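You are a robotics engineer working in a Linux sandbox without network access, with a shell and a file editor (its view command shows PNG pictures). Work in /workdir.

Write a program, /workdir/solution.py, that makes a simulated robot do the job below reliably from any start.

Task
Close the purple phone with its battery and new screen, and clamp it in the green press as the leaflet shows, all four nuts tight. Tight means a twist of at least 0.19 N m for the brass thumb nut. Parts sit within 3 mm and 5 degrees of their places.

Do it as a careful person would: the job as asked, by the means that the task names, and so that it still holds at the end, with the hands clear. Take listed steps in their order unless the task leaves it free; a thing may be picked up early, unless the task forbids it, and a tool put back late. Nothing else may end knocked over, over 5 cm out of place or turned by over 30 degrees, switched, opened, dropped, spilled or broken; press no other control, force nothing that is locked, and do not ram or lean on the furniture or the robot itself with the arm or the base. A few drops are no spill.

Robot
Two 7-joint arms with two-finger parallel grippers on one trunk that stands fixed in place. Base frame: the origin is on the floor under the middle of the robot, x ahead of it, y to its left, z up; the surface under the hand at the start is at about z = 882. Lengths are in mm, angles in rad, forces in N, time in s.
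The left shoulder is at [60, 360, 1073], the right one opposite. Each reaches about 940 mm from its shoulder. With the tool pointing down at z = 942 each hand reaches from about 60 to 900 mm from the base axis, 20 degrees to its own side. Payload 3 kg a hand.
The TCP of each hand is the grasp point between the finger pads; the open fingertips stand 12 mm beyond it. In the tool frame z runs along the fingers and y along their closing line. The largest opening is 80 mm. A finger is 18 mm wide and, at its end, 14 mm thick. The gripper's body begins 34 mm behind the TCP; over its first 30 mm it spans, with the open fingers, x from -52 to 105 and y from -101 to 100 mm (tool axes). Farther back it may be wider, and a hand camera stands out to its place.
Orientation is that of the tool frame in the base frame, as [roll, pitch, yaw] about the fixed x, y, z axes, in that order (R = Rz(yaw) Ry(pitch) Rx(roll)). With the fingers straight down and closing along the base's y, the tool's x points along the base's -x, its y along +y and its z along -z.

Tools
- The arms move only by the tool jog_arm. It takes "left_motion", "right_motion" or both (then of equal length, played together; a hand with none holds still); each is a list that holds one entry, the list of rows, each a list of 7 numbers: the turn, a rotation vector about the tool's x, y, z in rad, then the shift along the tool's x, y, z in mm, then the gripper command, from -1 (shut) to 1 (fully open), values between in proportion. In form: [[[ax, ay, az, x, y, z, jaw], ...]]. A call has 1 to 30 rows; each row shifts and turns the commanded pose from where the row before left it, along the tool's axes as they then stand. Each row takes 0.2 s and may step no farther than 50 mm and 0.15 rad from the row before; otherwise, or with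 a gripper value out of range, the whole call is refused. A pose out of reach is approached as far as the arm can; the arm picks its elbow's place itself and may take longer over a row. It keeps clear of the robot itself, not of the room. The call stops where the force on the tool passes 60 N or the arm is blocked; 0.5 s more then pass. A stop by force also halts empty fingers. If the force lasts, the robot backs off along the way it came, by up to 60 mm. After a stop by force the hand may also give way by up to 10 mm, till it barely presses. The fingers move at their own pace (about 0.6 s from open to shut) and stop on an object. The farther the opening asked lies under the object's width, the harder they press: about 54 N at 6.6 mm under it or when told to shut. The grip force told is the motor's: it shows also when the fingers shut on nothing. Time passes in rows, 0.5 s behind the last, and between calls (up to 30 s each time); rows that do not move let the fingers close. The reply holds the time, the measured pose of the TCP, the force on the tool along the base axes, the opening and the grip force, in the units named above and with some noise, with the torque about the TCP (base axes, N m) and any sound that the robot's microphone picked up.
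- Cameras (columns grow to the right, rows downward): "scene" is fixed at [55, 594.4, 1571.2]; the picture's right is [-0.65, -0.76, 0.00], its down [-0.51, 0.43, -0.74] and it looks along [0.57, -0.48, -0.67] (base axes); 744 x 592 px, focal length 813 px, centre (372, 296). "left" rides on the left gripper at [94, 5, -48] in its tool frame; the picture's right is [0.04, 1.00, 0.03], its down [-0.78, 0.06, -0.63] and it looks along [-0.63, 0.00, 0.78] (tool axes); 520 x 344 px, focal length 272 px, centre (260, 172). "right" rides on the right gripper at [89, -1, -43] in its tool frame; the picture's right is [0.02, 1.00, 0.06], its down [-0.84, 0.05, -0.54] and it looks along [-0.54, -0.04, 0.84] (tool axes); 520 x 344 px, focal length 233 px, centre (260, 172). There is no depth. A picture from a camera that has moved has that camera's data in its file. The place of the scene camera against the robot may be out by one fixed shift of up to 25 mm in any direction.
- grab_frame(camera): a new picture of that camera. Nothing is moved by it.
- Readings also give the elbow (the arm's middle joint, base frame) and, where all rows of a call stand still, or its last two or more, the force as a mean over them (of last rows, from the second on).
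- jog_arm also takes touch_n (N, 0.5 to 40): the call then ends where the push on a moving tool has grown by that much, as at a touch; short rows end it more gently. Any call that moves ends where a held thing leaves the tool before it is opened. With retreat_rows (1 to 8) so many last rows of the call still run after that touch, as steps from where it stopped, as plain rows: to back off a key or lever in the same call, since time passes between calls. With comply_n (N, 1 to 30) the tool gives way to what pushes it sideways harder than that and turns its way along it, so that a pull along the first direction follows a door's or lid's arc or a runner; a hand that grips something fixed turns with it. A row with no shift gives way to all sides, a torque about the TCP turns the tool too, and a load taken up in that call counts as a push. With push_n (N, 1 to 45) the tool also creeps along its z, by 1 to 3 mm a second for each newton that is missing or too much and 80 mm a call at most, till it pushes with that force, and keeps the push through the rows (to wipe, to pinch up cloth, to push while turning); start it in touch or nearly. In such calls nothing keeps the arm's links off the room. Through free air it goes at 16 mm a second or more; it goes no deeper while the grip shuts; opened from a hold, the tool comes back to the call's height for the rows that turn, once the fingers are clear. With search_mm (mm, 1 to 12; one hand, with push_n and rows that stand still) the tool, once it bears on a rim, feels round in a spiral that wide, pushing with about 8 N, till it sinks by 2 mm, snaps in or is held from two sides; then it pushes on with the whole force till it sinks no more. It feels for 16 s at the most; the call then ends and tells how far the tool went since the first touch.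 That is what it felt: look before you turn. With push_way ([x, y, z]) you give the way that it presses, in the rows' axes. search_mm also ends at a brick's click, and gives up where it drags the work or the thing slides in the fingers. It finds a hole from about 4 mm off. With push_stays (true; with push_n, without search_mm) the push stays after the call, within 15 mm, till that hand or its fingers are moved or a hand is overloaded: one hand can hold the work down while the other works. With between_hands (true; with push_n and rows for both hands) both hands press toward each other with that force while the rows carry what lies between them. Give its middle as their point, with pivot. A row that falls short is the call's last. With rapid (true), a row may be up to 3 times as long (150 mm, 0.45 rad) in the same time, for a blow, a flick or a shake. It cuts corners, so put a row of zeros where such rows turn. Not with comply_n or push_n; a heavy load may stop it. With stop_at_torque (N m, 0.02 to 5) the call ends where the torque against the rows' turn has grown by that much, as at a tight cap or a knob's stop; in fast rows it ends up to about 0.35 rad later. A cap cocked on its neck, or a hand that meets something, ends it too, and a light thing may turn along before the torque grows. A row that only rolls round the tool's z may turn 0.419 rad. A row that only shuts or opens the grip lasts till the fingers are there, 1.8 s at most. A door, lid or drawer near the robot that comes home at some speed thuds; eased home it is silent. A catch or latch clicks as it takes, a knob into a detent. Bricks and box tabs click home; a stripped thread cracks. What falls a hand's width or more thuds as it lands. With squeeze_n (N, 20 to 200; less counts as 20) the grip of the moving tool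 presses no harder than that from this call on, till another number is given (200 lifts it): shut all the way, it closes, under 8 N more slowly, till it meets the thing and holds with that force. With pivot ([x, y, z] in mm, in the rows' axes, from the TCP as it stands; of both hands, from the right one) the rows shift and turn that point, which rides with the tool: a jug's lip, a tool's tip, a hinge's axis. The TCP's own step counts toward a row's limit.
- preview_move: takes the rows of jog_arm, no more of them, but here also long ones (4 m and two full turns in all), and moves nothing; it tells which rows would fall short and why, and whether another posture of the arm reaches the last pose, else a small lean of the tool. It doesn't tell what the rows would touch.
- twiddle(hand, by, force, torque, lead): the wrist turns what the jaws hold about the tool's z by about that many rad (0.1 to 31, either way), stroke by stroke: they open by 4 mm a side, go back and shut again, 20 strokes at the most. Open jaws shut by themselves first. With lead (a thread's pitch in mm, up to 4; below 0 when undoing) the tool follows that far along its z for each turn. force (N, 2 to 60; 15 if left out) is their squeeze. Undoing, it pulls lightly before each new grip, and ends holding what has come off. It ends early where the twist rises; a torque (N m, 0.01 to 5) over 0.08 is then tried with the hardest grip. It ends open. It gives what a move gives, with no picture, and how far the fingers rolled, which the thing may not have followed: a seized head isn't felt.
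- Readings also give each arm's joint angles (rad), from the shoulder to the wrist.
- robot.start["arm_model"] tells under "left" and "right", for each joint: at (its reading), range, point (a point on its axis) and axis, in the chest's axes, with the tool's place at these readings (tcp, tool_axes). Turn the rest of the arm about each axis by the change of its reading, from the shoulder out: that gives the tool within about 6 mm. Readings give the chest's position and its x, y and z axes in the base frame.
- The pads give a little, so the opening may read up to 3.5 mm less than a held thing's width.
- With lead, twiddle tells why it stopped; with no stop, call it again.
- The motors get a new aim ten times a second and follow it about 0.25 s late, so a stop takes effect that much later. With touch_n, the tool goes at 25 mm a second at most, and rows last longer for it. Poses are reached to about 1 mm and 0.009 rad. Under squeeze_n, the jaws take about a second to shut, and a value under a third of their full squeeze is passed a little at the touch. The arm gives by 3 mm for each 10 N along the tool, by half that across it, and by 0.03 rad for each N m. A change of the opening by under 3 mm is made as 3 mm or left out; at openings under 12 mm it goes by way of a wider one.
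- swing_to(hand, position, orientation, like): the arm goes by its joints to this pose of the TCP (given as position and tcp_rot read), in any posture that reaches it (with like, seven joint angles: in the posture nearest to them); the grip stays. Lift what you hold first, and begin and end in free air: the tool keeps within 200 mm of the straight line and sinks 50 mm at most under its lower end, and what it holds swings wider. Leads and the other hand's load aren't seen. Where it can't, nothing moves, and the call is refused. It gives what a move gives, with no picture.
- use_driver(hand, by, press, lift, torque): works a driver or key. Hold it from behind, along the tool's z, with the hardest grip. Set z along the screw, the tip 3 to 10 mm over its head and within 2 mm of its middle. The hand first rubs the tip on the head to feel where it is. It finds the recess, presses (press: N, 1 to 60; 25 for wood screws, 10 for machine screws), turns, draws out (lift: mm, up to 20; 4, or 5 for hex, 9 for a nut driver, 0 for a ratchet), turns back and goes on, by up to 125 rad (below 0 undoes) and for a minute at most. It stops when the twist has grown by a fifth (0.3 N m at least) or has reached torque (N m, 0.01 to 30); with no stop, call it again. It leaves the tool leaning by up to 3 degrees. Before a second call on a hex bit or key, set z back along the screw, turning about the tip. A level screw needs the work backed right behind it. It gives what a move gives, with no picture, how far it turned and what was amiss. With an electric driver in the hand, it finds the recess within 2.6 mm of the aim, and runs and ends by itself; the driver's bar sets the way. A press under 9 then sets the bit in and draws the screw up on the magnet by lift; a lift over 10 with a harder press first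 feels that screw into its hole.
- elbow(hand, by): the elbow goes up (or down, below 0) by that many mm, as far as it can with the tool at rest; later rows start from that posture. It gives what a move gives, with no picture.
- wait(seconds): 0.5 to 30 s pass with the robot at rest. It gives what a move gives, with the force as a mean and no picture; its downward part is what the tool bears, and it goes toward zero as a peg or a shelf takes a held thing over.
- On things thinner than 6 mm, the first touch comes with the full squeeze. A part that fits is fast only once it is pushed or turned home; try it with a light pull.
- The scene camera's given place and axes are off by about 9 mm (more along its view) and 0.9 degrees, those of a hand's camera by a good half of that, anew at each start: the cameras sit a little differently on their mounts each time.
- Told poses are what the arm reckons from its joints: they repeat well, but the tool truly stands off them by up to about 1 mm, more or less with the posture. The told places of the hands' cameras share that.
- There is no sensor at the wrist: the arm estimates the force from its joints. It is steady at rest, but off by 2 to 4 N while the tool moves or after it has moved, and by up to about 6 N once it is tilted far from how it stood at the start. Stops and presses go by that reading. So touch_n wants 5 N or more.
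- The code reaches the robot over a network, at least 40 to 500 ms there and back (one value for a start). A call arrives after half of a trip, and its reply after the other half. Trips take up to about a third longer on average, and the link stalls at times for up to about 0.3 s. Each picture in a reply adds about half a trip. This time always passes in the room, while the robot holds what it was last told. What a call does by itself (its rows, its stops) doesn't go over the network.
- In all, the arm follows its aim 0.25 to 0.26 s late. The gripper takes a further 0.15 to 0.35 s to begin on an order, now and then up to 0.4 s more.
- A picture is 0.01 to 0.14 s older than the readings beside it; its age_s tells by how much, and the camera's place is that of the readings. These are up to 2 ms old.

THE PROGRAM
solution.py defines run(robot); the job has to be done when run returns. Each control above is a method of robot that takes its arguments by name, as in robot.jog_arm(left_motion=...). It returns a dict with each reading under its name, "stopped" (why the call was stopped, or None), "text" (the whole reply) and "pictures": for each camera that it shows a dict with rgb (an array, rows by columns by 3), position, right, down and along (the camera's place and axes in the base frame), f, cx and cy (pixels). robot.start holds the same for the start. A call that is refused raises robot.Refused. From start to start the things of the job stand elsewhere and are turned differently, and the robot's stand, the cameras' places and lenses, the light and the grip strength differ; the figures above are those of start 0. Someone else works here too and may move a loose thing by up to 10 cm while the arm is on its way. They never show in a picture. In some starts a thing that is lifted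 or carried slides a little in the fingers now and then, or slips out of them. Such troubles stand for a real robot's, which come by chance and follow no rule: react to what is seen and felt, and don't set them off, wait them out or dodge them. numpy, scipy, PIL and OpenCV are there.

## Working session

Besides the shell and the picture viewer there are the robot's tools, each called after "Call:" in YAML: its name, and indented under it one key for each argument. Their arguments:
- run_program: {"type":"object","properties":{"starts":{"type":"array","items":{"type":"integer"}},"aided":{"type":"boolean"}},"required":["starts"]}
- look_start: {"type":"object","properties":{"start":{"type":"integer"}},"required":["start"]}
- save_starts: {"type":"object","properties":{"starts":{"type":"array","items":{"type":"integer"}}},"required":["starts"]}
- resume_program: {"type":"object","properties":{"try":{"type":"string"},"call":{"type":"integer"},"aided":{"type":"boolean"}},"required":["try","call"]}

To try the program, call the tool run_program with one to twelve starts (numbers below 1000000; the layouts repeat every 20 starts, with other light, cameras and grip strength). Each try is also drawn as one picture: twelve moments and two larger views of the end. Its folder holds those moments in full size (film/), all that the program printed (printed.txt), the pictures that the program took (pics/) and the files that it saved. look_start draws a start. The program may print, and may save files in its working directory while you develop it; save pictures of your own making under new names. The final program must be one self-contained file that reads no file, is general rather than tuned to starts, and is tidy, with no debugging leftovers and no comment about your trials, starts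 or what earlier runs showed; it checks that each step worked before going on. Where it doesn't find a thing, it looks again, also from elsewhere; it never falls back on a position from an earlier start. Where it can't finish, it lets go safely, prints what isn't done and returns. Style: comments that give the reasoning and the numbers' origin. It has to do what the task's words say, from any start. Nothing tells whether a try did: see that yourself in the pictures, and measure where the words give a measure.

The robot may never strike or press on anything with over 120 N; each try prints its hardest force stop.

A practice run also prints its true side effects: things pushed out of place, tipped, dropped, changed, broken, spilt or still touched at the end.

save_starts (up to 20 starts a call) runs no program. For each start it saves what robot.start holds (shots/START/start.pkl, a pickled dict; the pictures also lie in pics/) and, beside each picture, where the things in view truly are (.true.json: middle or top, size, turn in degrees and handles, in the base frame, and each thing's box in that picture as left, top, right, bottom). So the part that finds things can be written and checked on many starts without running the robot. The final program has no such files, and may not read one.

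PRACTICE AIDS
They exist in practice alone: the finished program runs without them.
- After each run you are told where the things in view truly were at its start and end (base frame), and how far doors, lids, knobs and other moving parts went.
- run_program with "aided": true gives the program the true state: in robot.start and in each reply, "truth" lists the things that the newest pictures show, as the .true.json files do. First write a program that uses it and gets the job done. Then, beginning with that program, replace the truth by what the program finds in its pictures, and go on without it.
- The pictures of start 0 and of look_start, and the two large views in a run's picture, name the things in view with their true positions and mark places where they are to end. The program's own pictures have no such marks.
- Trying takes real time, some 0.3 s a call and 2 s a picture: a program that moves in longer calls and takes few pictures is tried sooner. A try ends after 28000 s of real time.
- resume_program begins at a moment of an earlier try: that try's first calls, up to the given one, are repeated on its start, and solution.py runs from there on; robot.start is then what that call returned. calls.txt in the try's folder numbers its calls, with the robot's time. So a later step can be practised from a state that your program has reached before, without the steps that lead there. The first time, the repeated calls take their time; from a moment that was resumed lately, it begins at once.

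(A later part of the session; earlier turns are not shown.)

View /workdir/tmp/b.png

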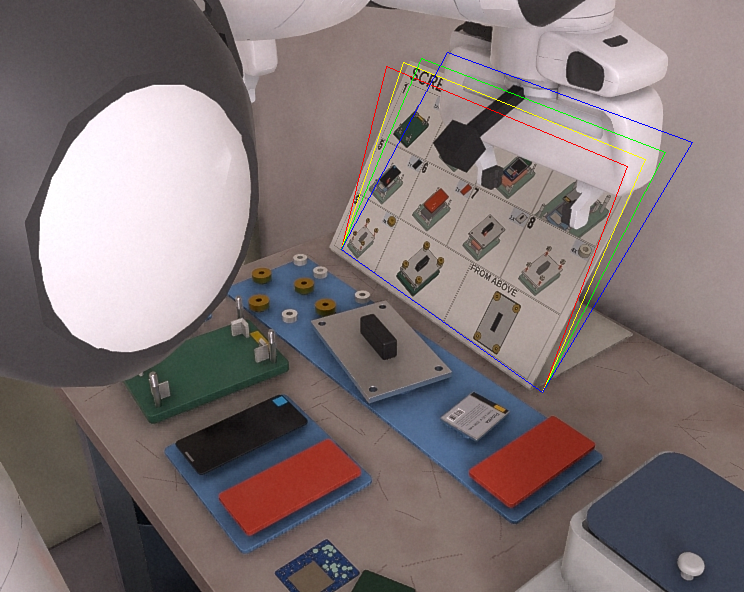

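```bash
cd /workdir && ls . src dev && wc -l src/* && cat src/10_head.py src/20_models.py
```

```text
.:
build.py
dev
pics
runs
shots
solution.py
src
start0
tmp

dev:
ba.py
base0.py
base1.py
e1.py
e2.py
ed.py
ev.py
geo.py
lg.sh
meas.py
mont.py
nuts.py
off.py
pfit.py
replay.py
st.py
t1.py
t10.py
t11.py
t12.py
t13.py
t14.py
t15.py
t16.py
t17.py
t18.py
t2.py
t3.py
t4.py
t5.py
t6.py
t7.py
t8.py
t9.py
wrap.py
x_two.py

src:
10_head.py
20_models.py
30_vision.py
40_arm.py
50_job.py
   83 src/10_head.py
  196 src/20_models.py
  342 src/30_vision.py
  122 src/40_arm.py
  397 src/50_job.py
 1140 total
"""Closes the phone and clamps it in the screen press, in the leaflet's order.

Pad, phone, battery, screen, pad, pressure plate, four spacers, four thumb nuts.
The phone's green board and the screen's blue tab go to the press's yellow mark,
the battery's gold contact toward the phone's blue board.

The fits are about half a millimetre, while the told place of a hand camera is
off by 5 mm. So each hand first calibrates its camera on the press. After that
a thing is found by its colours and measured by fitting the edges of its model:
before the grip, in the hand just over its place, and after it is let go.

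Poses are 4 x 4 matrices; lengths are in mm, angles in rad.
"""
import cv2
import numpy as np
from scipy.spatial.transform import Rotation


class Trouble(Exception):
    """A step that did not work out; the text says what was amiss."""


# ---------------------------------------------------------------- geometry

UP = np.array([0.0, 0.0, 1.0])


def shift(x=0.0, y=0.0, z=0.0):
    pose = np.eye(4)
    pose[:3, 3] = x, y, z
    return pose


def turn(x=0.0, y=0.0, z=0.0):
    pose = np.eye(4)
    pose[:3, :3] = Rotation.from_rotvec([x, y, z]).as_matrix()
    return pose


def from_step(step):
    """The pose for a shift and a rotation vector (six numbers)."""
    return shift(*step[:3]) @ turn(*step[3:])


def step_between(start, end):
    """The shift and rotation vector from one pose to another, in the first one's axes."""
    relative = np.linalg.inv(start) @ end
    return np.r_[relative[:3, 3], Rotation.from_matrix(relative[:3, :3]).as_rotvec()]


def outward(pose, points):
    """Points given in the pose's frame, in the frame that the pose is given in."""
    return np.asarray(points) @ pose[:3, :3].T + pose[:3, 3]


def inward(pose, points):
    return (np.asarray(points) - pose[:3, 3]) @ pose[:3, :3]


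def unit(vectors):
    return vectors / (np.linalg.norm(vectors, axis=-1, keepdims=True) + 1e-9)


def wrap(angle, period=2 * np.pi):
    return (angle + period / 2) % period - period / 2


def heading(pose):
    """The turn about the vertical, read from the y axis, so that it suits things and tools alike."""
    return np.arctan2(-pose[0, 1], pose[1, 1])


def tilt(pose):
    return np.arccos(min(1.0, abs(pose[2, 2])))


def level_distance(one, other):
    return np.linalg.norm(one[:2, 3] - other[:2, 3])


DOWN = turn(y=np.pi)  # the tool with its fingers straight down, at heading 0


# ------------------------------------------------------------------ models
# Sizes were measured in calibrated close views and are those of a kit whose
# press is 176 mm long; all parts of a kit share one scale, found at run time.
# A model's origin is the middle of its underside, x runs along its length.

# Which way the colour (red, green, blue) changes when an edge is crossed inward.
ANY, DARKER, LIGHTER = (0, 0, 0), (-1, -1, -1), (1, 0.7, 0.4)
REDDER, YELLOWER, BRASSIER = (1, -0.5, -0.5), (1, 0.5, -0.3), (0.8, 0.1, -0.7)
BLUER, GREENER, PURPLER = (0, 0.6, 1), (0, 1, 0), (0.3, -1, 0.7)


def outline(length, width, corner):
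    """Points and outward normals round a rectangle with round corners (or a circle)."""
    points, normals = [], []
    spacing = np.clip(max(length, width) / 16, 1.0, 2.5)  # small marks are sharp, and so count for more
    half = np.array([length / 2 - corner, width / 2 - corner, 0])
    for quarter in range(4):
        normal, along = turn(z=quarter * np.pi / 2)[:3, :2].T
        side = 2 * abs(along @ half)
        count = int(side / spacing)
        for place in (np.arange(count) - (count - 1) / 2) * spacing:
            points.append(normal * (half + corner) + along * place)
            normals.append(normal)
        count = int(np.ceil(min(corner, 3 + 0.4 * corner)))
        for angle in (np.arange(count) + 0.5) * np.pi / 2 / max(count, 1):
            radial = normal * np.cos(angle) + along * np.sin(angle)
            points.append((normal + along) * half + radial * corner)
            normals.append(radial)
    return np.array(points), np.array(normals)


class Model:
    """A thing's solids (which hide and obstruct), edges (to measure it) and colours (to find it)."""

    def __init__(self, name, length, width, height, symmetry):
        self.name, self.length, self.width, self.height = name, length, width, height
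        self.symmetry = symmetry  # the turn after which it looks the same; 0 if it is round
        self.solids, self.patches = [], []
        self.edges = np.zeros((0, 15))

    def _add_edges(self, points, tangents, faces, least, bevel, tint):
        """An edge shows where the normal of its sight plane is within acos(least) of `faces`."""
        columns = [points, tangents, faces, [least], [bevel], unit(np.array(tint, float)), [len(self.solids) - 1]]
        rows = np.hstack([np.broadcast_to(c, (len(points), np.shape(c)[-1])) for c in columns])
        self.edges = np.vstack([self.edges, rows])

    def block(self, x, y, length, width, low, high, corner=0.0, bevel=0.0, tint=ANY, rims=(-1, 1)):
        """An upright block, seen by its silhouette; `rims` tells which of its lower and upper rim show."""
        middle = np.array([x, y, (low + high) / 2])
        half = np.array([length, width, high - low]) / 2
        self.solids.append((middle, half, corner))
        points, normals = outline(length, width, corner)
        heights = np.outer(np.arange(1.5 + bevel - half[2], half[2] - 1 - bevel, 2.0), UP)
        for way in (1, -1):
            for rim in rims:
                axis = middle + points - normals * bevel + UP * rim * (half[2] - bevel)
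                self._add_edges(axis, way * np.cross(UP, normals), unit(normals + rim * UP), 0.707, bevel, tint)
            for signs in np.array([[1, 1, 0], [1, -1, 0], [-1, 1, 0], [-1, -1, 0]]):
                self._add_edges(middle + signs * (half - corner) + heights, way * UP, unit(signs), 0.707, corner, tint)

    def mark(self, x, y, length, width, height, corner=0.0, tint=ANY, sunk=False):
        """The border of a flat patch or of a hole, seen from above; if it is sunk, only its far side shows."""
        points, normals = outline(length, width, corner)
        faces, least = (unit(normals + UP), 0.6) if sunk else (normals, 0.15)
        self._add_edges(points + [x, y, height], np.cross(UP, normals), faces, least, 0, tint)

    def paint(self, colour, weight, x, y, length, width, height, corner=0.0, band=None):
        """A patch (or a band inside its border) that has this colour, or lacks it if the weight is negative."""
        grid = (np.outer(np.arange(1, 3000), [0.754878, 0.569840]) % 1 - 0.5) * [length, width]  # an even scatter
        depth = -rounded_distance(grid, np.array([length, width]) / 2, corner)
        grid = grid[(depth > 0) & (depth < (band or np.inf))][:100]
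        self.patches.append((colour, weight, np.c_[grid + [x, y], np.full(len(grid), height)]))


def rounded_distance(points, half, corner):
    """Signed distance in the plane from a rectangle with round corners."""
    beyond = np.abs(points) - half + corner
    return np.linalg.norm(np.maximum(beyond, 0), axis=-1) + np.minimum(beyond.max(-1), 0) - corner


BASE_TOP, STUD_TOP = 14.0, 59.2
STUDS = np.array([[-72.0, 43.0], [72.0, -43.0], [-72.0, -43.0], [72.0, 43.0]])  # crosswise
BAY_MIDDLE, BAY_FLOOR = 10.5, 2.8  # the battery's bay in the phone
HANDLE_WIDTH, HANDLE_TOP = 19.8, 34.0


def press_model():
    model = Model("press", 176, 112, BASE_TOP, 2 * np.pi)
    model.block(0, 0, 175.8, 111.5, 0, BASE_TOP, corner=6.2, bevel=1.0, tint=DARKER, rims=(1,))
    model.mark(79.55, 0, 11.4, 48.4, 13.8, tint=YELLOWER)
    for x, y in STUDS:
        model.block(np.sign(x) * 68.54, np.sign(y) * 26.04, 4.24, 16.2, BASE_TOP, 33, tint=LIGHTER, rims=(-1,))
        model.block(np.sign(x) * 62.56, np.sign(y) * 32.02, 16.2, 4.24, BASE_TOP, 33, tint=LIGHTER, rims=(-1,))
        model.block(x, y, 7.45, 7.45, 26, 44, corner=3.72, rims=())
        model.block(x, y, 8, 8, 44, STUD_TOP, corner=4, bevel=1.2, rims=(1,))
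    model.paint("green", 0.5, 0, 0, 174, 110, BASE_TOP, band=18)
    model.paint("green", -0.5, 0, 0, 204, 140, BASE_TOP, band=8)
    model.paint("green", 0.2, 0, 0, 100, 60, BASE_TOP)
    model.paint("yellow", 0.3, 79.5, 0, 9, 30, BASE_TOP)
    return model


def pad_model():
    model = Model("pad", 132, 59, 6, np.pi)
    model.block(0, 0, 132.3, 59.2, 0, 6, corner=4.9, bevel=1.0, tint=REDDER)
    model.paint("red", 1, 0, 0, 132, 59, 6)
    model.paint("red", -0.8, 0, 0, 150, 77, 6, band=6)
    return model


def phone_model():
    model = Model("phone", 132, 59, 7.6, 2 * np.pi)
    model.block(0, 0, 132.25, 59.25, 0.4, 7.6, corner=5.4, bevel=0.2, tint=PURPLER)
    model.mark(0, 0, 129.25, 56.05, 7.6, corner=3.7, tint=DARKER, sunk=True)  # inside of the rim
    model.mark(-43.05, 0, 40.75, 53.7, 4.8, corner=2, tint=BLUER, sunk=True)  # the two boards
    model.mark(53.85, 0, 19.35, 53.7, 5.8, corner=2, tint=GREENER, sunk=True)
    model.mark(-41.05, 7.0, 22.05, 30.25, 6.15, tint=LIGHTER)  # the shield on the blue board
    model.paint("purple", 0.25, 0, 0, 132, 59, 8, band=2)
    model.paint("dark", 0.3, BAY_MIDDLE, 0, 62, 50, 5)
    model.paint("green", 0.3, 54, 0, 18, 52, 5)
    model.paint("pale", 0.15, -41.8, 7.3, 21, 29, 6)
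    return model


def battery_model():
    model = Model("battery", 62, 50, 4, 2 * np.pi)
    model.block(0, 0, 62, 50.4, 0, 4, corner=2.3, bevel=1.0, rims=(1,))  # its sides mirror the ground: no lower rim
    model.mark(14.65, -15.1, 22.7, 10.0, 4.0, tint=LIGHTER)  # the bar code
    model.mark(-26.85, 0, 7.1, 47.7, 4.0, tint=DARKER)  # the black strip and the gold contact on it
    model.mark(-27.05, 13.95, 5.5, 12.4, 4.2, tint=YELLOWER)
    model.paint("pale", 0.3, 4, 0, 52, 48, 4)
    model.paint("dark", 0.35, -26.5, -8, 6, 30, 4)
    model.paint("yellow", 0.35, -26.5, 13.9, 5, 12, 4)
    model.paint("yellow", -0.5, -26.5, 13.9, 19, 26, 4, band=4)
    model.paint("dark", -0.5, 4, 0, 50, 46, 4)
    return model


def screen_model():
    model = Model("screen", 131.6, 58.4, 3, 2 * np.pi)
    model.block(0, 0, 131.65, 58.4, 0, 3, corner=4.9, bevel=0.4, tint=DARKER, rims=(1,))
    model.mark(58.05, 18.1, 12.5, 12.6, 3, tint=BLUER)  # the tab
    model.mark(-62.55, 0, 2.5, 16.6, 3.1, tint=LIGHTER)  # the earpiece
    model.paint("dark", 0.45, 0, 0, 130, 57, 2.4)
    model.paint("dark", -0.4, 0, 0, 148, 75, 2.4, band=5)
    model.paint("blue", 0.3, 57.7, 18.6, 11, 11, 2.4)
    model.paint("dark", 0.25, 57.7, -10, 14, 36, 2.4)
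    model.paint("blue", -0.5, -8, 0, 112, 55, 2.4)
    return model


def plate_model():
    model = Model("pressure plate", 168, 108, 8, np.pi)
    model.block(0, 0, 168.1, 108.2, 0.3, 7.7, corner=1.3, bevel=0.3)
    for x, y in STUDS:
        model.mark(x, y, 9.5, 9.5, 7.7, corner=4.75)
    model.block(0, 0, 63.5, HANDLE_WIDTH, 7.7, HANDLE_TOP, corner=3.2, bevel=3.2, tint=DARKER)
    model.paint("pale", 0.5, 0, 0, 166, 106, 8, band=22)
    model.paint("pale", -0.15, 0, 0, 186, 126, 8, band=7)
    model.paint("dark", 0.25, 0, 0, 58, 18, HANDLE_TOP)
    model.paint("dark", 0.25, 0, 0, 58, 18, 10)
    return model


def spacer_model():
    model = Model("spacer", 20, 20, 8, 0)
    model.block(0, 0, 20.2, 20.2, 0, 8, corner=10.1, tint=LIGHTER)
    model.mark(0, 0, 8.7, 8.7, 8, corner=4.35, tint=DARKER)
    model.paint("white", 1.9, 0, 0, 19, 19, 8, corner=9.5, band=4.5)  # the weights sum to 0: only contrast counts
    model.paint("white", -0.7, 0, 0, 6, 6, 8, corner=3)
    model.paint("white", -1.2, 0, 0, 35, 35, 5, corner=17.5, band=4)
    return model


def nut_model():
    model = Model("nut", 27.6, 27.6, 14, 0)  # twelve-sided: 28 over the corners, 27 over the flats
    model.block(0, 0, 27.4, 27.4, 4.5, 14, corner=13.7, tint=BRASSIER)  # the head; it stands on a narrower collar
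    model.mark(0, 0, 8.2, 8.2, 14, corner=4.1, tint=DARKER)
    model.paint("yellow", 1, 0, 0, 26, 26, 14, corner=13, band=8)
    model.paint("yellow", -1, 0, 0, 48, 48, 9, corner=24, band=4)
    return model


PRESS, PAD, PHONE, BATTERY = press_model(), pad_model(), phone_model(), battery_model()
SCREEN, PLATE, SPACER, NUT = screen_model(), plate_model(), spacer_model(), nut_model()
KIT = {PRESS: 1, PAD: 2, PHONE: 1, SCREEN: 1, PLATE: 1, BATTERY: 1, NUT: 4, SPACER: 4}


class Thing:
    """One part, with the pose in which it was last seen."""

    def __init__(self, model, pose):
        self.model, self.pose = model, pose
        self.loose = True  # neither in a hand nor in the press
```

```bash
cd /workdir && cat src/40_arm.py && cat dev/wrap.py build.py dev/ed.py
```

```text
# ------------------------------------------------------------------ moving

ROW_SHIFT, ROW_TURN, ROW_ROLL = 45.0, 0.14, 0.41  # just under what one row may do


class Arm:
    """One arm with its hand and camera."""

    def __init__(self, robot, side):
        self.robot, self.side, self.reply = robot, side, robot.start
        joints = robot.start["arm_model"][side]
        self.shoulder = shift(*np.add(robot.start["chest position"], joints["point"][0]))
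        # The last joint's range, as the tool's heading less the arm's bearing.
        self.wrist_way = -np.sign(np.dot(joints["axis"][6], joints["tool_axes"][2]))
        self.twist_range = np.sort(self.wrist_way * np.array(joints["range"][6]))
        self.eye = Eye()
        self.bias = np.eye(4)  # carries this arm's told poses into the frame that both arms share
        self.opening = 80.0  # as last asked
        self.aim = self.pose  # rows start from the commanded pose, which is not told and so is reckoned here

    def reading(self, name):
        return np.asarray(self.reply[f"{self.side}_{name}"], float)

    @property
    def pose(self):
        rotation = Rotation.from_euler("xyz", self.reading("tcp_rot")).as_rotvec()
        return self.bias @ from_step(np.r_[self.reading("position"), rotation])

    @property
    def width(self):
        return float(self.reading("gripper_width"))

    def bearing(self, pose):
        x, y = pose[:2, 3] - self.shoulder[:2, 3]
        return np.arctan2(y, x)

    def twist(self, pose):
        """About where the wrist stands when the tool has this pose."""
        middle = self.twist_range.mean()
        return middle + wrap(heading(pose) - self.bearing(pose) - middle)

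    def wrist_room(self, pose):
        return np.ptp(self.twist_range) / 2 - abs(self.twist(pose) - self.twist_range.mean())

    def reach_room(self, pose):
        """How much farther the arm could stretch. Its links, from arm_model: 719 mm to the wrist, 88 across, 207."""
        x, y, z = inward(pose, self.shoulder[:3, 3])
        return 719 - np.hypot(np.hypot(x, y) - 88, z + 207)

    def within_reach(self, pose):
        while self.reach_room(pose) < 20:
            pose = shift(*5 * unit(self.shoulder[:2, 3] - pose[:2, 3])) @ pose
        return pose

    def look(self):
        picture = self.robot.grab_frame(camera=self.side)["pictures"][self.side]
        return Shot(picture, self.eye, self.pose, self.width, self.bias)

    def line(self, start, end, stride=ROW_SHIFT):
        """One pose for each row of a straight move. The hand turns the way that the wrist can."""
        swing = self.twist(end) + self.bearing(end) - self.twist(start) - self.bearing(start)
        lean = step_between(turn(z=swing) @ start, end)[3:]
        travel = end[:3, 3] - start[:3, 3]
        count = int(max(np.linalg.norm(travel) / stride, (abs(swing) + np.linalg.norm(lean)) / ROW_TURN)) + 1
        return [shift(*start[:3, 3] + part * travel) @ turn(z=part * swing) @ shift(*-start[:3, 3]) @ start
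                @ turn(*part * lean) for part in np.arange(1, count + 1) / count]

    def play(self, path, **options):
        """Runs through the poses, a row for each. Returns why the robot stopped early, or None."""
        for first in range(0, len(path), 30):
            poses = [self.aim] + path[first:first + 30]
            steps = [step_between(start, end) for start, end in zip(poses, poses[1:])]
            rows = [np.r_[step[3:], step[:3], self.opening / 40 - 1].tolist() for step in steps]
            self.reply = self.robot.jog_arm(**{f"{self.side}_motion": [rows]}, **options)
            self.aim = poses[-1]
            if self.reply["stopped"]:
                self.aim = self.pose
                return self.reply["stopped"]
        return None

    def go(self, *waypoints, stride=ROW_SHIFT):
        """Moves through free air."""
        path = []
        for start, end in zip((self.aim,) + waypoints, waypoints):
            path += self.line(start, end, stride) + [end]  # the row at rest lets the lagging arm catch up
        travel = np.linalg.norm(path[-1][:3, 3] - self.aim[:3, 3])
        stopped = self.play(path)
        miss = step_between(self.aim, self.pose)
        note("  go", self.side, self.aim, miss[:3], miss[3:] * 1000, level=1)
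        if stopped or np.linalg.norm(miss[:3]) > 8 or np.linalg.norm(miss[3:]) > 0.06:
            self.aim = self.pose
            raise Trouble(f"the {self.side} arm did not get where it was sent ({stopped or 'it fell short'})")
        # A move lands 0.3 mm off by chance, while the reckoning drifts with the way gone.
        self.aim = self.aim @ from_step(miss * np.repeat([min(0.3 + travel / 200, 0.85), 0.3], 3))

    def feel(self, *waypoints, force, stride=5.0):
        """Moves slowly and stops at a touch. Returns how far short of the last waypoint the tool stands."""
        path = []
        for start, end in zip((self.aim,) + waypoints, waypoints):
            path += self.line(start, end, stride)
        if self.play(path, touch_n=force):
            # The commanded pose is left on the line, as far along as the tool got.
            way = unit(end[:3, 3] - start[:3, 3])
            self.aim = shift(*way * (way @ (self.pose[:3, 3] - end[:3, 3]))) @ end
        return unit(end[:3, 3] - start[:3, 3]) @ (end[:3, 3] - self.pose[:3, 3])

    def set_jaws(self, opening, **options):
        self.opening = opening
        self.play([self.aim], **options)

    def roll(self, angle, sink=0.0, stride=ROW_ROLL, **options):
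        """Turns about the tool's own axis, clockwise as seen from above, and sinks along it meanwhile."""
        count = int(abs(angle) / stride) + 1
        return self.play([self.aim @ shift(z=part * sink) @ turn(z=part * angle)
                          for part in np.arange(1, count + 1) / count], **options)

    @property
    def wrist(self):
        """The wrist's true twist."""
        return self.wrist_way * self.reading("joint angles")[6]




# ======== development wrapper ========
import pickle as _pk, time as _tm, traceback as _tb
_D = dict(t=0.0, n=0, truth=None, log=None, rec=[])
def _f(a):
    if isinstance(a, np.ndarray) and a.shape == (4, 4):
        return "<%.1f %.1f %.1f h%.1f t%.1f>" % (*a[:3, 3], np.degrees(heading(a)), np.degrees(tilt(a)))
    if isinstance(a, (np.ndarray, tuple)) and np.ndim(a): return "[" + " ".join("%.1f" % x if len(a) > 2 else "%.2f" % x for x in a) + "]"
    if isinstance(a, (float, np.floating, np.ndarray)): return "%.2f" % a
    return str(a)
def note(*a, level=0, truth=None):
    s = " ".join(map(_f, a))
    if truth is not None and _D["truth"]:
        c = [t for t in _D["truth"] if t["name"].endswith(truth.model.name.split()[-1]) and "yaw" in t]
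        if c:
            t = min(c, key=lambda t: np.linalg.norm(np.r_[t["centre"][:2], t["foot_top_z"][0]] - truth.pose[:3, 3]))
            s += " TRUE %g %g %g h%g t%g" % (*t["centre"][:2], t["foot_top_z"][0], t["yaw"], t["tilt"])
    print("%s%d %.0f %s" % ("." if level else "", _D["n"], _D["t"], s), file=_D["log"], flush=True)
class _Proxy:
    def __init__(s, r):
        s._r = r; s.start = r.start; s.Refused = r.Refused; s._f = open("rec.pkl", "wb"); s._keep("start", {}, r.start)
    def _keep(s, name, k, r):
        q = dict(r)
        if q.get("pictures"):
            q["pictures"] = {c: dict(p, rgb=cv2.imencode(".png", np.asarray(p["rgb"]))[1].tobytes()) for c, p in q["pictures"].items()}
        _pk.dump((name, k, q), s._f); s._f.flush()
    def __getattr__(s, name):
        def call(**k):
            r = getattr(s._r, name)(**k); _D["n"] += 1; _D["t"] = r.get("time", _D["t"]); _D["truth"] = r.get("truth") or _D["truth"]
            s._keep(name, k, r)
            extra = [l for l in r["text"].split("\n") if "sound" in l.lower() or "heard" in l.lower()]
            if extra: note("  SOUND", extra)
            if r.get("stopped"): note("  STOP", r["stopped"][:150], level="as was asked" in r["stopped"] or "torque grew" in r["stopped"])
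            return r
        return call
_run = run
def run(robot):
    _D["log"] = open("log.txt", "w"); t0 = _tm.process_time()
    try: _run(_Proxy(robot))
    except Exception: note("CRASH", _tb.format_exc()); print("CRASH")
    note("END cpu", _tm.process_time() - t0)
import sys as _sys
_look, _fit = Arm.look, Scene.fit
def _lk(s):
    sh = _look(s); sh.n = _D["n"]; return sh
def _ft(s, th, shots, doubt, *a, **k):
    e = dict(n=_D["n"], who=_sys._getframe(1).f_code.co_name, name=th.model.name, before=th.pose, doubt=doubt, a=a, k=k, scale=s.scale, bench=s.bench, back=s.back, things=[(t.model.name, t.pose, t.loose) for t in s.things if t is not th], shots=[(x.n, x.told, x.tool, x.opening, x.eye.error, x.eye.grey) for x in shots])
    e["share"] = q = _fit(s, th, shots, doubt, *a, **k); e["after"] = th.pose
    if "snap" not in _D: _D["snap"] = open("snap.pkl", "wb")
    _pk.dump(e, _D["snap"]); _D["snap"].flush(); return q
Arm.look, Scene.fit = _lk, _ft
import glob,re,sys
src=''.join(open(f).read().rstrip('\n')+'\n\n\n' for f in sorted(glob.glob('/workdir/src/*.py'))).rstrip('\n')+'\n'
if 'final' in sys.argv: src=re.sub(r'(?m)^ *note\(.*\n','',src)
else:
    src+=open('/workdir/dev/wrap.py').read()
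    for f in sys.argv[1:]: src+='\n'+open(f).read()
compile(src,'s','exec');open('/workdir/solution.py','w').write(src);print(len(src.split('\n')),'lines')
import glob
class Ed:
    def __init__(s,n): s.f=glob.glob(f'/workdir/src/{n}*')[0];s.s=open(s.f).read()
    def __enter__(s): return s
    def __exit__(s,t,*a):
        if t is None: open(s.f,'w').write(s.s)
    def __call__(s,a,b):
        assert s.s.count(a)==1,(s.s.count(a),a)
        s.s=s.s.replace(a,b)
    def span(s,a,z,b):
        i=s.s.index(a);j=s.s.index(z,i);s.s=s.s[:i]+b+s.s[j:]
```

```bash
cd /workdir && cat src/30_vision.py
```

```text
# ------------------------------------------------------------------ seeing

FINGERTIP = 12.0  # beyond the TCP


def hand_solids(opening):
    """Camera, body, cable box and fingers in the tool frame, from the robot's description."""
    boxes = [([95, 0, -60], [22, 22, 24]), ([0, 0, -64], [28, 101, 30]), ([-40, 0, -58], [12, 25, 22])]
    for side in (1, -1):
        boxes.append(([0, side * (opening / 2 + 7), 2], [9.5, 7, 10]))
        boxes.append(([0, side * (opening / 2 + 14), -21], [11, 14, 13]))
    return [(np.array(middle, float), np.array(half, float), 0.0) for middle, half in boxes]


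def ramp(value, low, high):
    return np.clip((value - low) / (high - low), 0, 1)


class Eye:
    """What has been learnt about one camera."""

    def __init__(self):
        self.error = np.eye(4)  # its true pose in the frame of its told pose
        self.grey = None  # the colour in which it shows the bench


class Shot:
    """One picture, with colours relative to the bench's, and the hand that took it."""

    def __init__(self, picture, eye, tool, opening, bias=np.eye(4)):
        self.eye, self.tool, self.opening = eye, tool, opening
        self.told = np.eye(4)
        self.told[:3] = np.stack([picture[key] for key in ("right", "down", "along", "position")], axis=1)
        self.told = bias @ self.told
        self.focal = picture["f"]
        self.centre = np.array([picture["cx"], picture["cy"]]) - 0.5  # pixel 0 spans 0 to 1
        rgb = cv2.GaussianBlur(np.asarray(picture["rgb"], np.float32), (0, 0), 0.6)
        if eye.grey is None:
            eye.grey = self._bench_colour(rgb)
        self.rgb = rgb / eye.grey
        self.sway = np.zeros(6)  # the arm's own error in this posture, while several shots are fitted together
        self._colours = None

    @staticmethod
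    def _bench_colour(rgb):
        """Most of a wide view is bench, wall and paper: the commonest hue is grey under this light."""
        pixels = rgb.reshape(-1, 3)[::7] + 1
        pixels = pixels[pixels.sum(1) > np.percentile(pixels.sum(1), 40)]
        hues = pixels / pixels.sum(1, keepdims=True)
        spread = np.linalg.norm(hues - np.median(hues, axis=0), axis=1)
        return np.median(pixels[spread < np.median(spread)], axis=0)

    @property
    def camera(self):
        return self.told @ self.eye.error @ from_step(self.sway)

    def pixels(self, points):
        seen = inward(self.camera, points)
        return self.centre + self.focal * seen[..., :2] / np.maximum(seen[..., 2:], 1)

    def inside(self, pixels, margin):
        return np.all((pixels > margin) & (pixels < np.array(self.rgb.shape[1::-1]) - 1 - margin), axis=-1)

    def shows(self, points):
        """Which points are in the picture and not behind the hand."""
        seen = self.inside(self.pixels(points), 3)
        seen[seen] = ~hidden_by(hand_solids(self.opening)[1:], inward(self.tool, points[seen]),
                                inward(self.tool, self.camera[:3, 3]), 1.0).any(1)
        return seen

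    def colour(self, name):
        """For each pixel, from 0 to 1, how clearly it has the named colour."""
        if self._colours is None:
            red, green, blue = np.moveaxis(self.rgb, -1, 0)
            most, least = self.rgb.max(-1), self.rgb.min(-1)
            size = most + 0.15  # keeps the grain of dark pixels from passing for a hue
            neutral = ramp((most - least) / size, 0.36, 0.22)
            self._colours = {
                "red": ramp((red - green) / size, 0.3, 0.45) * ramp((green - blue) / size, 0.2, 0.1),
                "yellow": ramp((np.minimum(red, green) - blue) / size, 0.12, 0.24),
                "green": ramp((green - np.maximum(red, 0.92 * blue)) / size, 0.05, 0.13)
                * ramp((green - blue) / size, 0.0, 0.05),
                "blue": ramp((np.minimum(blue, 1.25 * green) - red) / size, 0.15, 0.28)
                * ramp((blue - green) / size, -0.06, 0.0),
                "purple": ramp((np.minimum(1.15 * red, blue) - green) / size, 0.03, 0.12)
                * ramp((blue - green) / size, 0.08, 0.16),
                "dark": ramp(most, 0.7, 0.5) * ramp((most - least) / size, 0.3, 0.18),
                "pale": neutral * ramp(most, 0.55, 0.75),
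                "white": ramp(np.log(least + 0.1), np.log(0.3), np.log(2.0)),
            }
        return self._colours[name]


def sample(image, pixels, outside=cv2.BORDER_REPLICATE):
    pixels = np.ascontiguousarray(pixels, np.float32)
    return cv2.remap(image, pixels, None, cv2.INTER_LINEAR, borderMode=outside)


def hidden_by(solids, points, viewpoint, grow):
    """For each point and solid: does the solid's box cut the line from the point to the viewpoint?"""
    middles = np.array([middle for middle, _, _ in solids])
    halves = np.array([half for _, half, _ in solids]) + grow
    ways = unit(viewpoint - points)[:, None] + 1e-9
    one, other = (middles - halves - points[:, None]) / ways, (middles + halves - points[:, None]) / ways
    enter, leave = np.minimum(one, other).max(-1), np.maximum(one, other).min(-1)
    return (leave > np.maximum(enter, 1.5)) & (enter < np.linalg.norm(viewpoint - points, axis=1)[:, None])


# How far a pose may be off, along and about the thing's own x, y and z.
LYING = np.array([15, 15, 6, 0.002, 0.002, 0.3])
ANYHOW = np.array([15, 15, 15, 0.4, 0.4, 0.4])
SWAY = np.array([0.25] * 3 + [0.001] * 3)  # a told tool pose is true to about 1 mm at worst
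MOUNT = np.array([5, 5, 12, 0.012, 0.012, 0.012])  # a hand camera's told place; it is worst along the view
# How far an edge is sought (pixels), round by round.
WIDE, NARROW = (14, 10, 7, 5, 3.5, 2.5, 2), (6, 4, 3, 2, 2)
LEAFLET_GAP, LEAFLET_LEAN = 15.0, 0.4  # the leaflet leans back from just behind the long mat


class Scene:
    """The things found so far, and the means to find and measure them."""

    def __init__(self):
        self.scale, self.scale_doubt = 0.97, 0.05  # until the press is measured
        self.things = []
        self.bench = 880.0  # the height of its top: as the task tells it, until the press is measured
        self.back = shift(x=1000)  # on the far edge of the long mat, with x toward the leaflet

    def solids(self, thing):
        return [(middle * self.scale, half * self.scale, corner * self.scale)
                for middle, half, corner in thing.model.solids]

    def _in_sight(self, thing, shot, points):
        """Which of the thing's points are in the picture, and neither behind the hand nor behind another thing."""
        seen = shot.shows(points)
        for other in self.things:
            if other is not thing and level_distance(other.pose, thing.pose) < 160:
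                viewpoint = inward(other.pose, shot.camera[:3, 3])
                seen[seen] = ~hidden_by(self.solids(other), inward(other.pose, points[seen]), viewpoint, 0).any(1)
        return seen

    def _visible_edges(self, thing, shot):
        """The model's edge points that this shot shows, with their tangents, normals and tints."""
        axis, tangent, faces, least, bevel, tint, owner = np.split(thing.model.edges, [3, 6, 9, 10, 11, 14], axis=1)
        viewpoint = shot.camera[:3, 3]
        normal = unit(np.cross(tangent, inward(thing.pose, viewpoint) - axis * self.scale))
        local = (axis + bevel * normal) * self.scale
        keep = np.flatnonzero((normal * faces).sum(1) > least[:, 0])
        keep = keep[self._in_sight(thing, shot, outward(thing.pose, local[keep]))]
        own = hidden_by(self.solids(thing), local[keep] + 0.6 * normal[keep], inward(thing.pose, viewpoint), 0)
        own[np.arange(len(keep)), owner[keep, 0].astype(int)] = False
        keep = keep[~own.any(1)]
        return local[keep], tangent[keep], normal[keep], tint[keep]

    def _match_edges(self, thing, shot, reach):
        """Seeks each visible edge across its run. Gives its point, the way sought and the miss (NaN: none found)."""
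        local, tangent, normal, tint = self._visible_edges(thing, shot)
        if not len(local):
            return local, np.zeros((0, 2)), np.zeros(0)
        pixels, ahead, outside = (shot.pixels(outward(thing.pose, local + d)) for d in (0, tangent, normal))
        along = unit(ahead - pixels)
        across = along[:, ::-1] * [1, -1]
        across *= np.sign((across * (outside - pixels)).sum(1, keepdims=True))
        offsets = np.arange(-reach - 1, reach + 1.1, 0.5)
        line = pixels[:, None] + offsets[:, None] * across[:, None]
        profile = sum(sample(shot.rgb, line + side * along[:, None]) for side in (-1, 0, 1)) / 3
        change = profile[:, :-2] - profile[:, 2:]
        strength = np.where(tint.any(1)[:, None], (change * tint[:, None]).sum(2), np.linalg.norm(change, axis=2))
        before, here, after = strength[:, :-2], strength[:, 1:-1], strength[:, 2:]
        offsets = offsets[2:-2]
        # Grain makes steps of up to 0.03 of the bench's brightness per pixel.
        merit = here * ((here >= before) & (here > after) & (here > 0.035)) * np.exp(-2 * (offsets / reach) ** 2)
        best = np.arange(len(local)), merit.argmax(1)
        bend = np.minimum(before[best] - 2 * here[best] + after[best], -1e-6)
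        miss = offsets[best[1]] + 0.25 * (before[best] - after[best]) / bend
        return local, across, np.where(merit[best] > 0, miss, np.nan)

    def _edge_equations(self, thing, shot, reach):
        """The misses, and how they change with the thing's pose, the camera's pose and the scale."""
        local, across, miss = self._match_edges(thing, shot, reach)
        found = np.isfinite(miss)
        local, across, miss = local[found], across[found], miss[found]
        relative = np.linalg.inv(shot.camera) @ thing.pose
        seen = outward(relative, local)
        slope = np.c_[across, -(across * seen[:, :2]).sum(1) / seen[:, 2]] * shot.focal / seen[:, 2:]
        own = slope @ relative[:3, :3]
        return miss, np.c_[own, np.cross(local, own)], -np.c_[slope, np.cross(seen, slope)], (own * local).sum(1)

    def fit(self, thing, shots, doubt, reaches=WIDE, calibrate=False):
        """Moves the thing's pose onto the edges in the shots; `calibrate` also fits the camera's mount and the scale.

        Unknowns: the pose (6), the mount (6), the scale (1), and each shot's sway (6 each).
        Returns the share of the visible edges that lie within a pixel of the model.
        """
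        eye, first = shots[0].eye, thing.pose
        fixed = 1e-6
        doubts = np.r_[doubt[:5], doubt[5] if thing.model.symmetry else fixed,
                       np.r_[MOUNT, self.scale_doubt] if calibrate else [fixed] * 7,
                       np.tile(SWAY if len(shots) > 1 else [fixed] * 6, len(shots))]
        for reach in reaches:
            rows, misses = [], []
            for index, shot in enumerate(shots):
                miss, by_pose, by_camera, by_scale = self._edge_equations(thing, shot, reach)
                row = np.zeros((len(miss), len(doubts)))
                row[:, :13] = np.c_[by_pose, by_camera, by_scale]
                row[:, 13 + 6 * index:19 + 6 * index] = by_camera
                rows.append(row * doubts)
                misses.append(miss)
            rows, misses = np.vstack(rows), np.concatenate(misses)
            strain = np.r_[step_between(first, thing.pose), step_between(np.eye(4), eye.error) * calibrate, 0,
                           np.concatenate([shot.sway for shot in shots])] / doubts
            step = np.zeros(len(doubts))
            for spread in np.array([1, 0.5, 0.3, 0.25]) * reach:  # Cauchy weights shed the wrong matches
                weighted = rows.T / (1 + ((misses - rows @ step) / spread) ** 2) ** 2
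                step = np.linalg.solve(weighted @ rows + np.eye(len(doubts)), weighted @ misses - strain)
            step *= doubts
            thing.pose = thing.pose @ from_step(step[:6])
            if calibrate:
                eye.error = eye.error @ from_step(step[6:12])
                self.scale *= 1 + step[12]
            for index, shot in enumerate(shots):
                shot.sway = shot.sway + step[13 + 6 * index:19 + 6 * index]
        share = self.edge_share(thing, shots)
        for shot in shots:
            shot.sway = np.zeros(6)
        return share

    def edge_share(self, thing, shots):
        misses = np.concatenate([self._match_edges(thing, shot, 2)[2] for shot in shots])
        return np.sum(np.abs(misses) < 1) / max(len(misses), 10)

    def colour_match(self, thing, shot):
        """How well the colours at the thing's pose suit it (1 at best), and the share of it that is in sight."""
        match, sight = 0.0, []
        for colour, weight, points in thing.model.patches:
            points = outward(thing.pose, points * self.scale)
            seen = self._in_sight(thing, shot, points)
            if seen.any():
                match += weight * sample(shot.colour(colour), shot.pixels(points[seen])[None]).mean()
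            if weight > 0:
                sight.append(seen.mean())
        return match, min(sight)

    def candidates(self, model, shot, foot, count):
        """The likeliest poses at this height: the model's colour patches are slid over a plan view of the shot."""
        cell = np.clip(model.length / 35, 1.5, 3.5)
        camera = shot.camera[:3, 3]
        radius = 1.7 * (camera[2] - foot)  # flatter views than 30 degrees tell too little
        ticks = np.arange(-radius, radius, cell)
        grid = np.stack(np.meshgrid(camera[0] + ticks, camera[1] + ticks, [foot], indexing="ij"), -1)[:, :, 0]
        seen = shot.shows(grid.reshape(-1, 3)).reshape(grid.shape[:2]) & (inward(self.back, grid)[..., 0] < 45)
        if not seen.any():
            return []
        left, top, columns, rows = cv2.boundingRect(seen.astype(np.uint8))
        grid, seen = grid[top:top + rows, left:left + columns], seen[top:top + rows, left:left + columns]
        border = int(np.hypot(model.length + 30, model.width + 30) / 2 / cell) + 4
        headings = np.arange(0, model.symmetry, 0.12) if model.symmetry else [0.0]
        scores = np.zeros((len(headings), rows, columns), np.float32)
        for colour, weight, points in model.patches:
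            points = points[:24 if model.symmetry else None] * self.scale
            layer = sample(shot.colour(colour), shot.pixels(grid + UP * points[0, 2]))
            layer *= weight / len(points)
            layer[~seen] = unseen = layer[seen].mean()
            layer = np.pad(layer, border, constant_values=unseen)
            for score, angle in zip(scores, headings):
                for row, column, _ in np.rint(outward(turn(z=angle), points) / cell).astype(int) + border:
                    score += layer[row:row + rows, column:column + columns]
        best, poses = scores.max(0) * seen * (inward(self.back, grid)[..., 0] < LEAFLET_GAP), []
        while len(poses) < count and best.max() > 0.2:
            row, column = np.unravel_index(best.argmax(), best.shape)
            if self.clearance(grid[row, column][None] + UP * model.height / 2) > min(model.width / 4, 8):
                poses.append(shift(*grid[row, column]) @ turn(z=headings[scores[:, row, column].argmax()]))
            best[np.linalg.norm(grid - grid[row, column], axis=-1) < 0.8 * model.width] = 0
        return poses

    def confirm(self, thing, shot, doubt=LYING, reaches=WIDE):
        """Measures the thing anew. If its edges and colours are not there, its pose stays as it was."""
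        before = thing.pose
        share = self.fit(thing, [shot], doubt, reaches)
        match, sight = self.colour_match(thing, shot)
        there = share > 0.5 and share * min(match, 1) > 0.4 and sight > 0.4
        note("  confirm", thing.model.name, there, share, match, sight, thing.pose, level=0 if there else 1)
        if not there:
            thing.pose = before
        return there

    def missing(self, model):
        return KIT[model] - sum(thing.model is model for thing in self.things)

    def refresh(self, shot):
        """Forgets the loose things that the shot shows to be gone, and looks in it for those that are missing."""
        for thing in [thing for thing in self.things if thing.loose]:
            match, sight = self.colour_match(thing, shot)
            if sight > 0.9 and match < 0.5 and not self.confirm(thing, shot):
                note("  gone", thing.model.name, thing.pose, match)
                self.things.remove(thing)
        for model in KIT:
            if self.missing(model):
                self.find(model, shot)

    def find(self, model, shot):
        # The flat parts lie on 12 mm pedestals, the small ones on a 5 mm mat or beside it.
        foot = self.bench + (0 if model is PRESS else 11 if model.symmetry else 4)
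        for pose in self.candidates(model, shot, foot, self.missing(model) + 2):
            thing = Thing(model, pose)
            if self.missing(model) and self.confirm(thing, shot, reaches=WIDE if model.symmetry else NARROW):
                if self.clearance(outward(thing.pose, [UP * model.height / 2])) > 2:
                    self.things.append(thing)

    def find_back(self, press, shots):
        """Finds the far edge of the long mat: the longest straight run of blue that ends away from the press."""
        grid = outward(press.pose, np.moveaxis(np.mgrid[100:450:2, -550:300:2, 5:6], 0, -1)[:, :, 0])
        points = []
        for shot in shots:
            seen = shot.shows(grid.reshape(-1, 3)).reshape(grid.shape[:2])
            blue = sample(shot.colour("blue"), shot.pixels(grid)) > 0.5
            points.append(grid[:-1][blue[:-1] & ~blue[1:] & seen[1:]])
        points, most = np.vstack(points), 75  # 150 mm at least
        for angle in heading(press.pose) + np.arange(-0.5, 0.5, 0.01):
            counts, bounds = np.histogram(inward(turn(z=angle), points)[:, 0], np.arange(0, 1200, 2))
            counts = np.convolve(counts, np.ones(3), "same")
            if counts.max() > most:
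                most, self.back = counts.max(), turn(z=angle) @ shift(x=bounds[counts.argmax()] + 1)
        note("back", self.back, most, inward(self.back, press.pose[:3, 3]))

    def clearance(self, points, but=None):
        """The least distance of the points from the known things, which count as reaching down to the bench."""
        least = np.inf
        for thing in self.things:
            if thing is not but:
                local = inward(thing.pose, points)
                local = local[np.linalg.norm(local, axis=1) < thing.model.length * 0.7 + 30]
                for middle, half, corner in self.solids(thing) if len(local) else ():
                    beside = rounded_distance(local[:, :2] - middle[:2], half[:2], corner)
                    least = min(least, np.maximum(beside, local[:, 2] - middle[2] - half[2]).min())
        return least

    def room(self, points):
        """The least distance of the points from the leaflet."""
        local = inward(self.back, points) - [LEAFLET_GAP, 0, self.bench]
        return (local @ [-np.cos(LEAFLET_LEAN), 0, np.sin(LEAFLET_LEAN)]).min()
```

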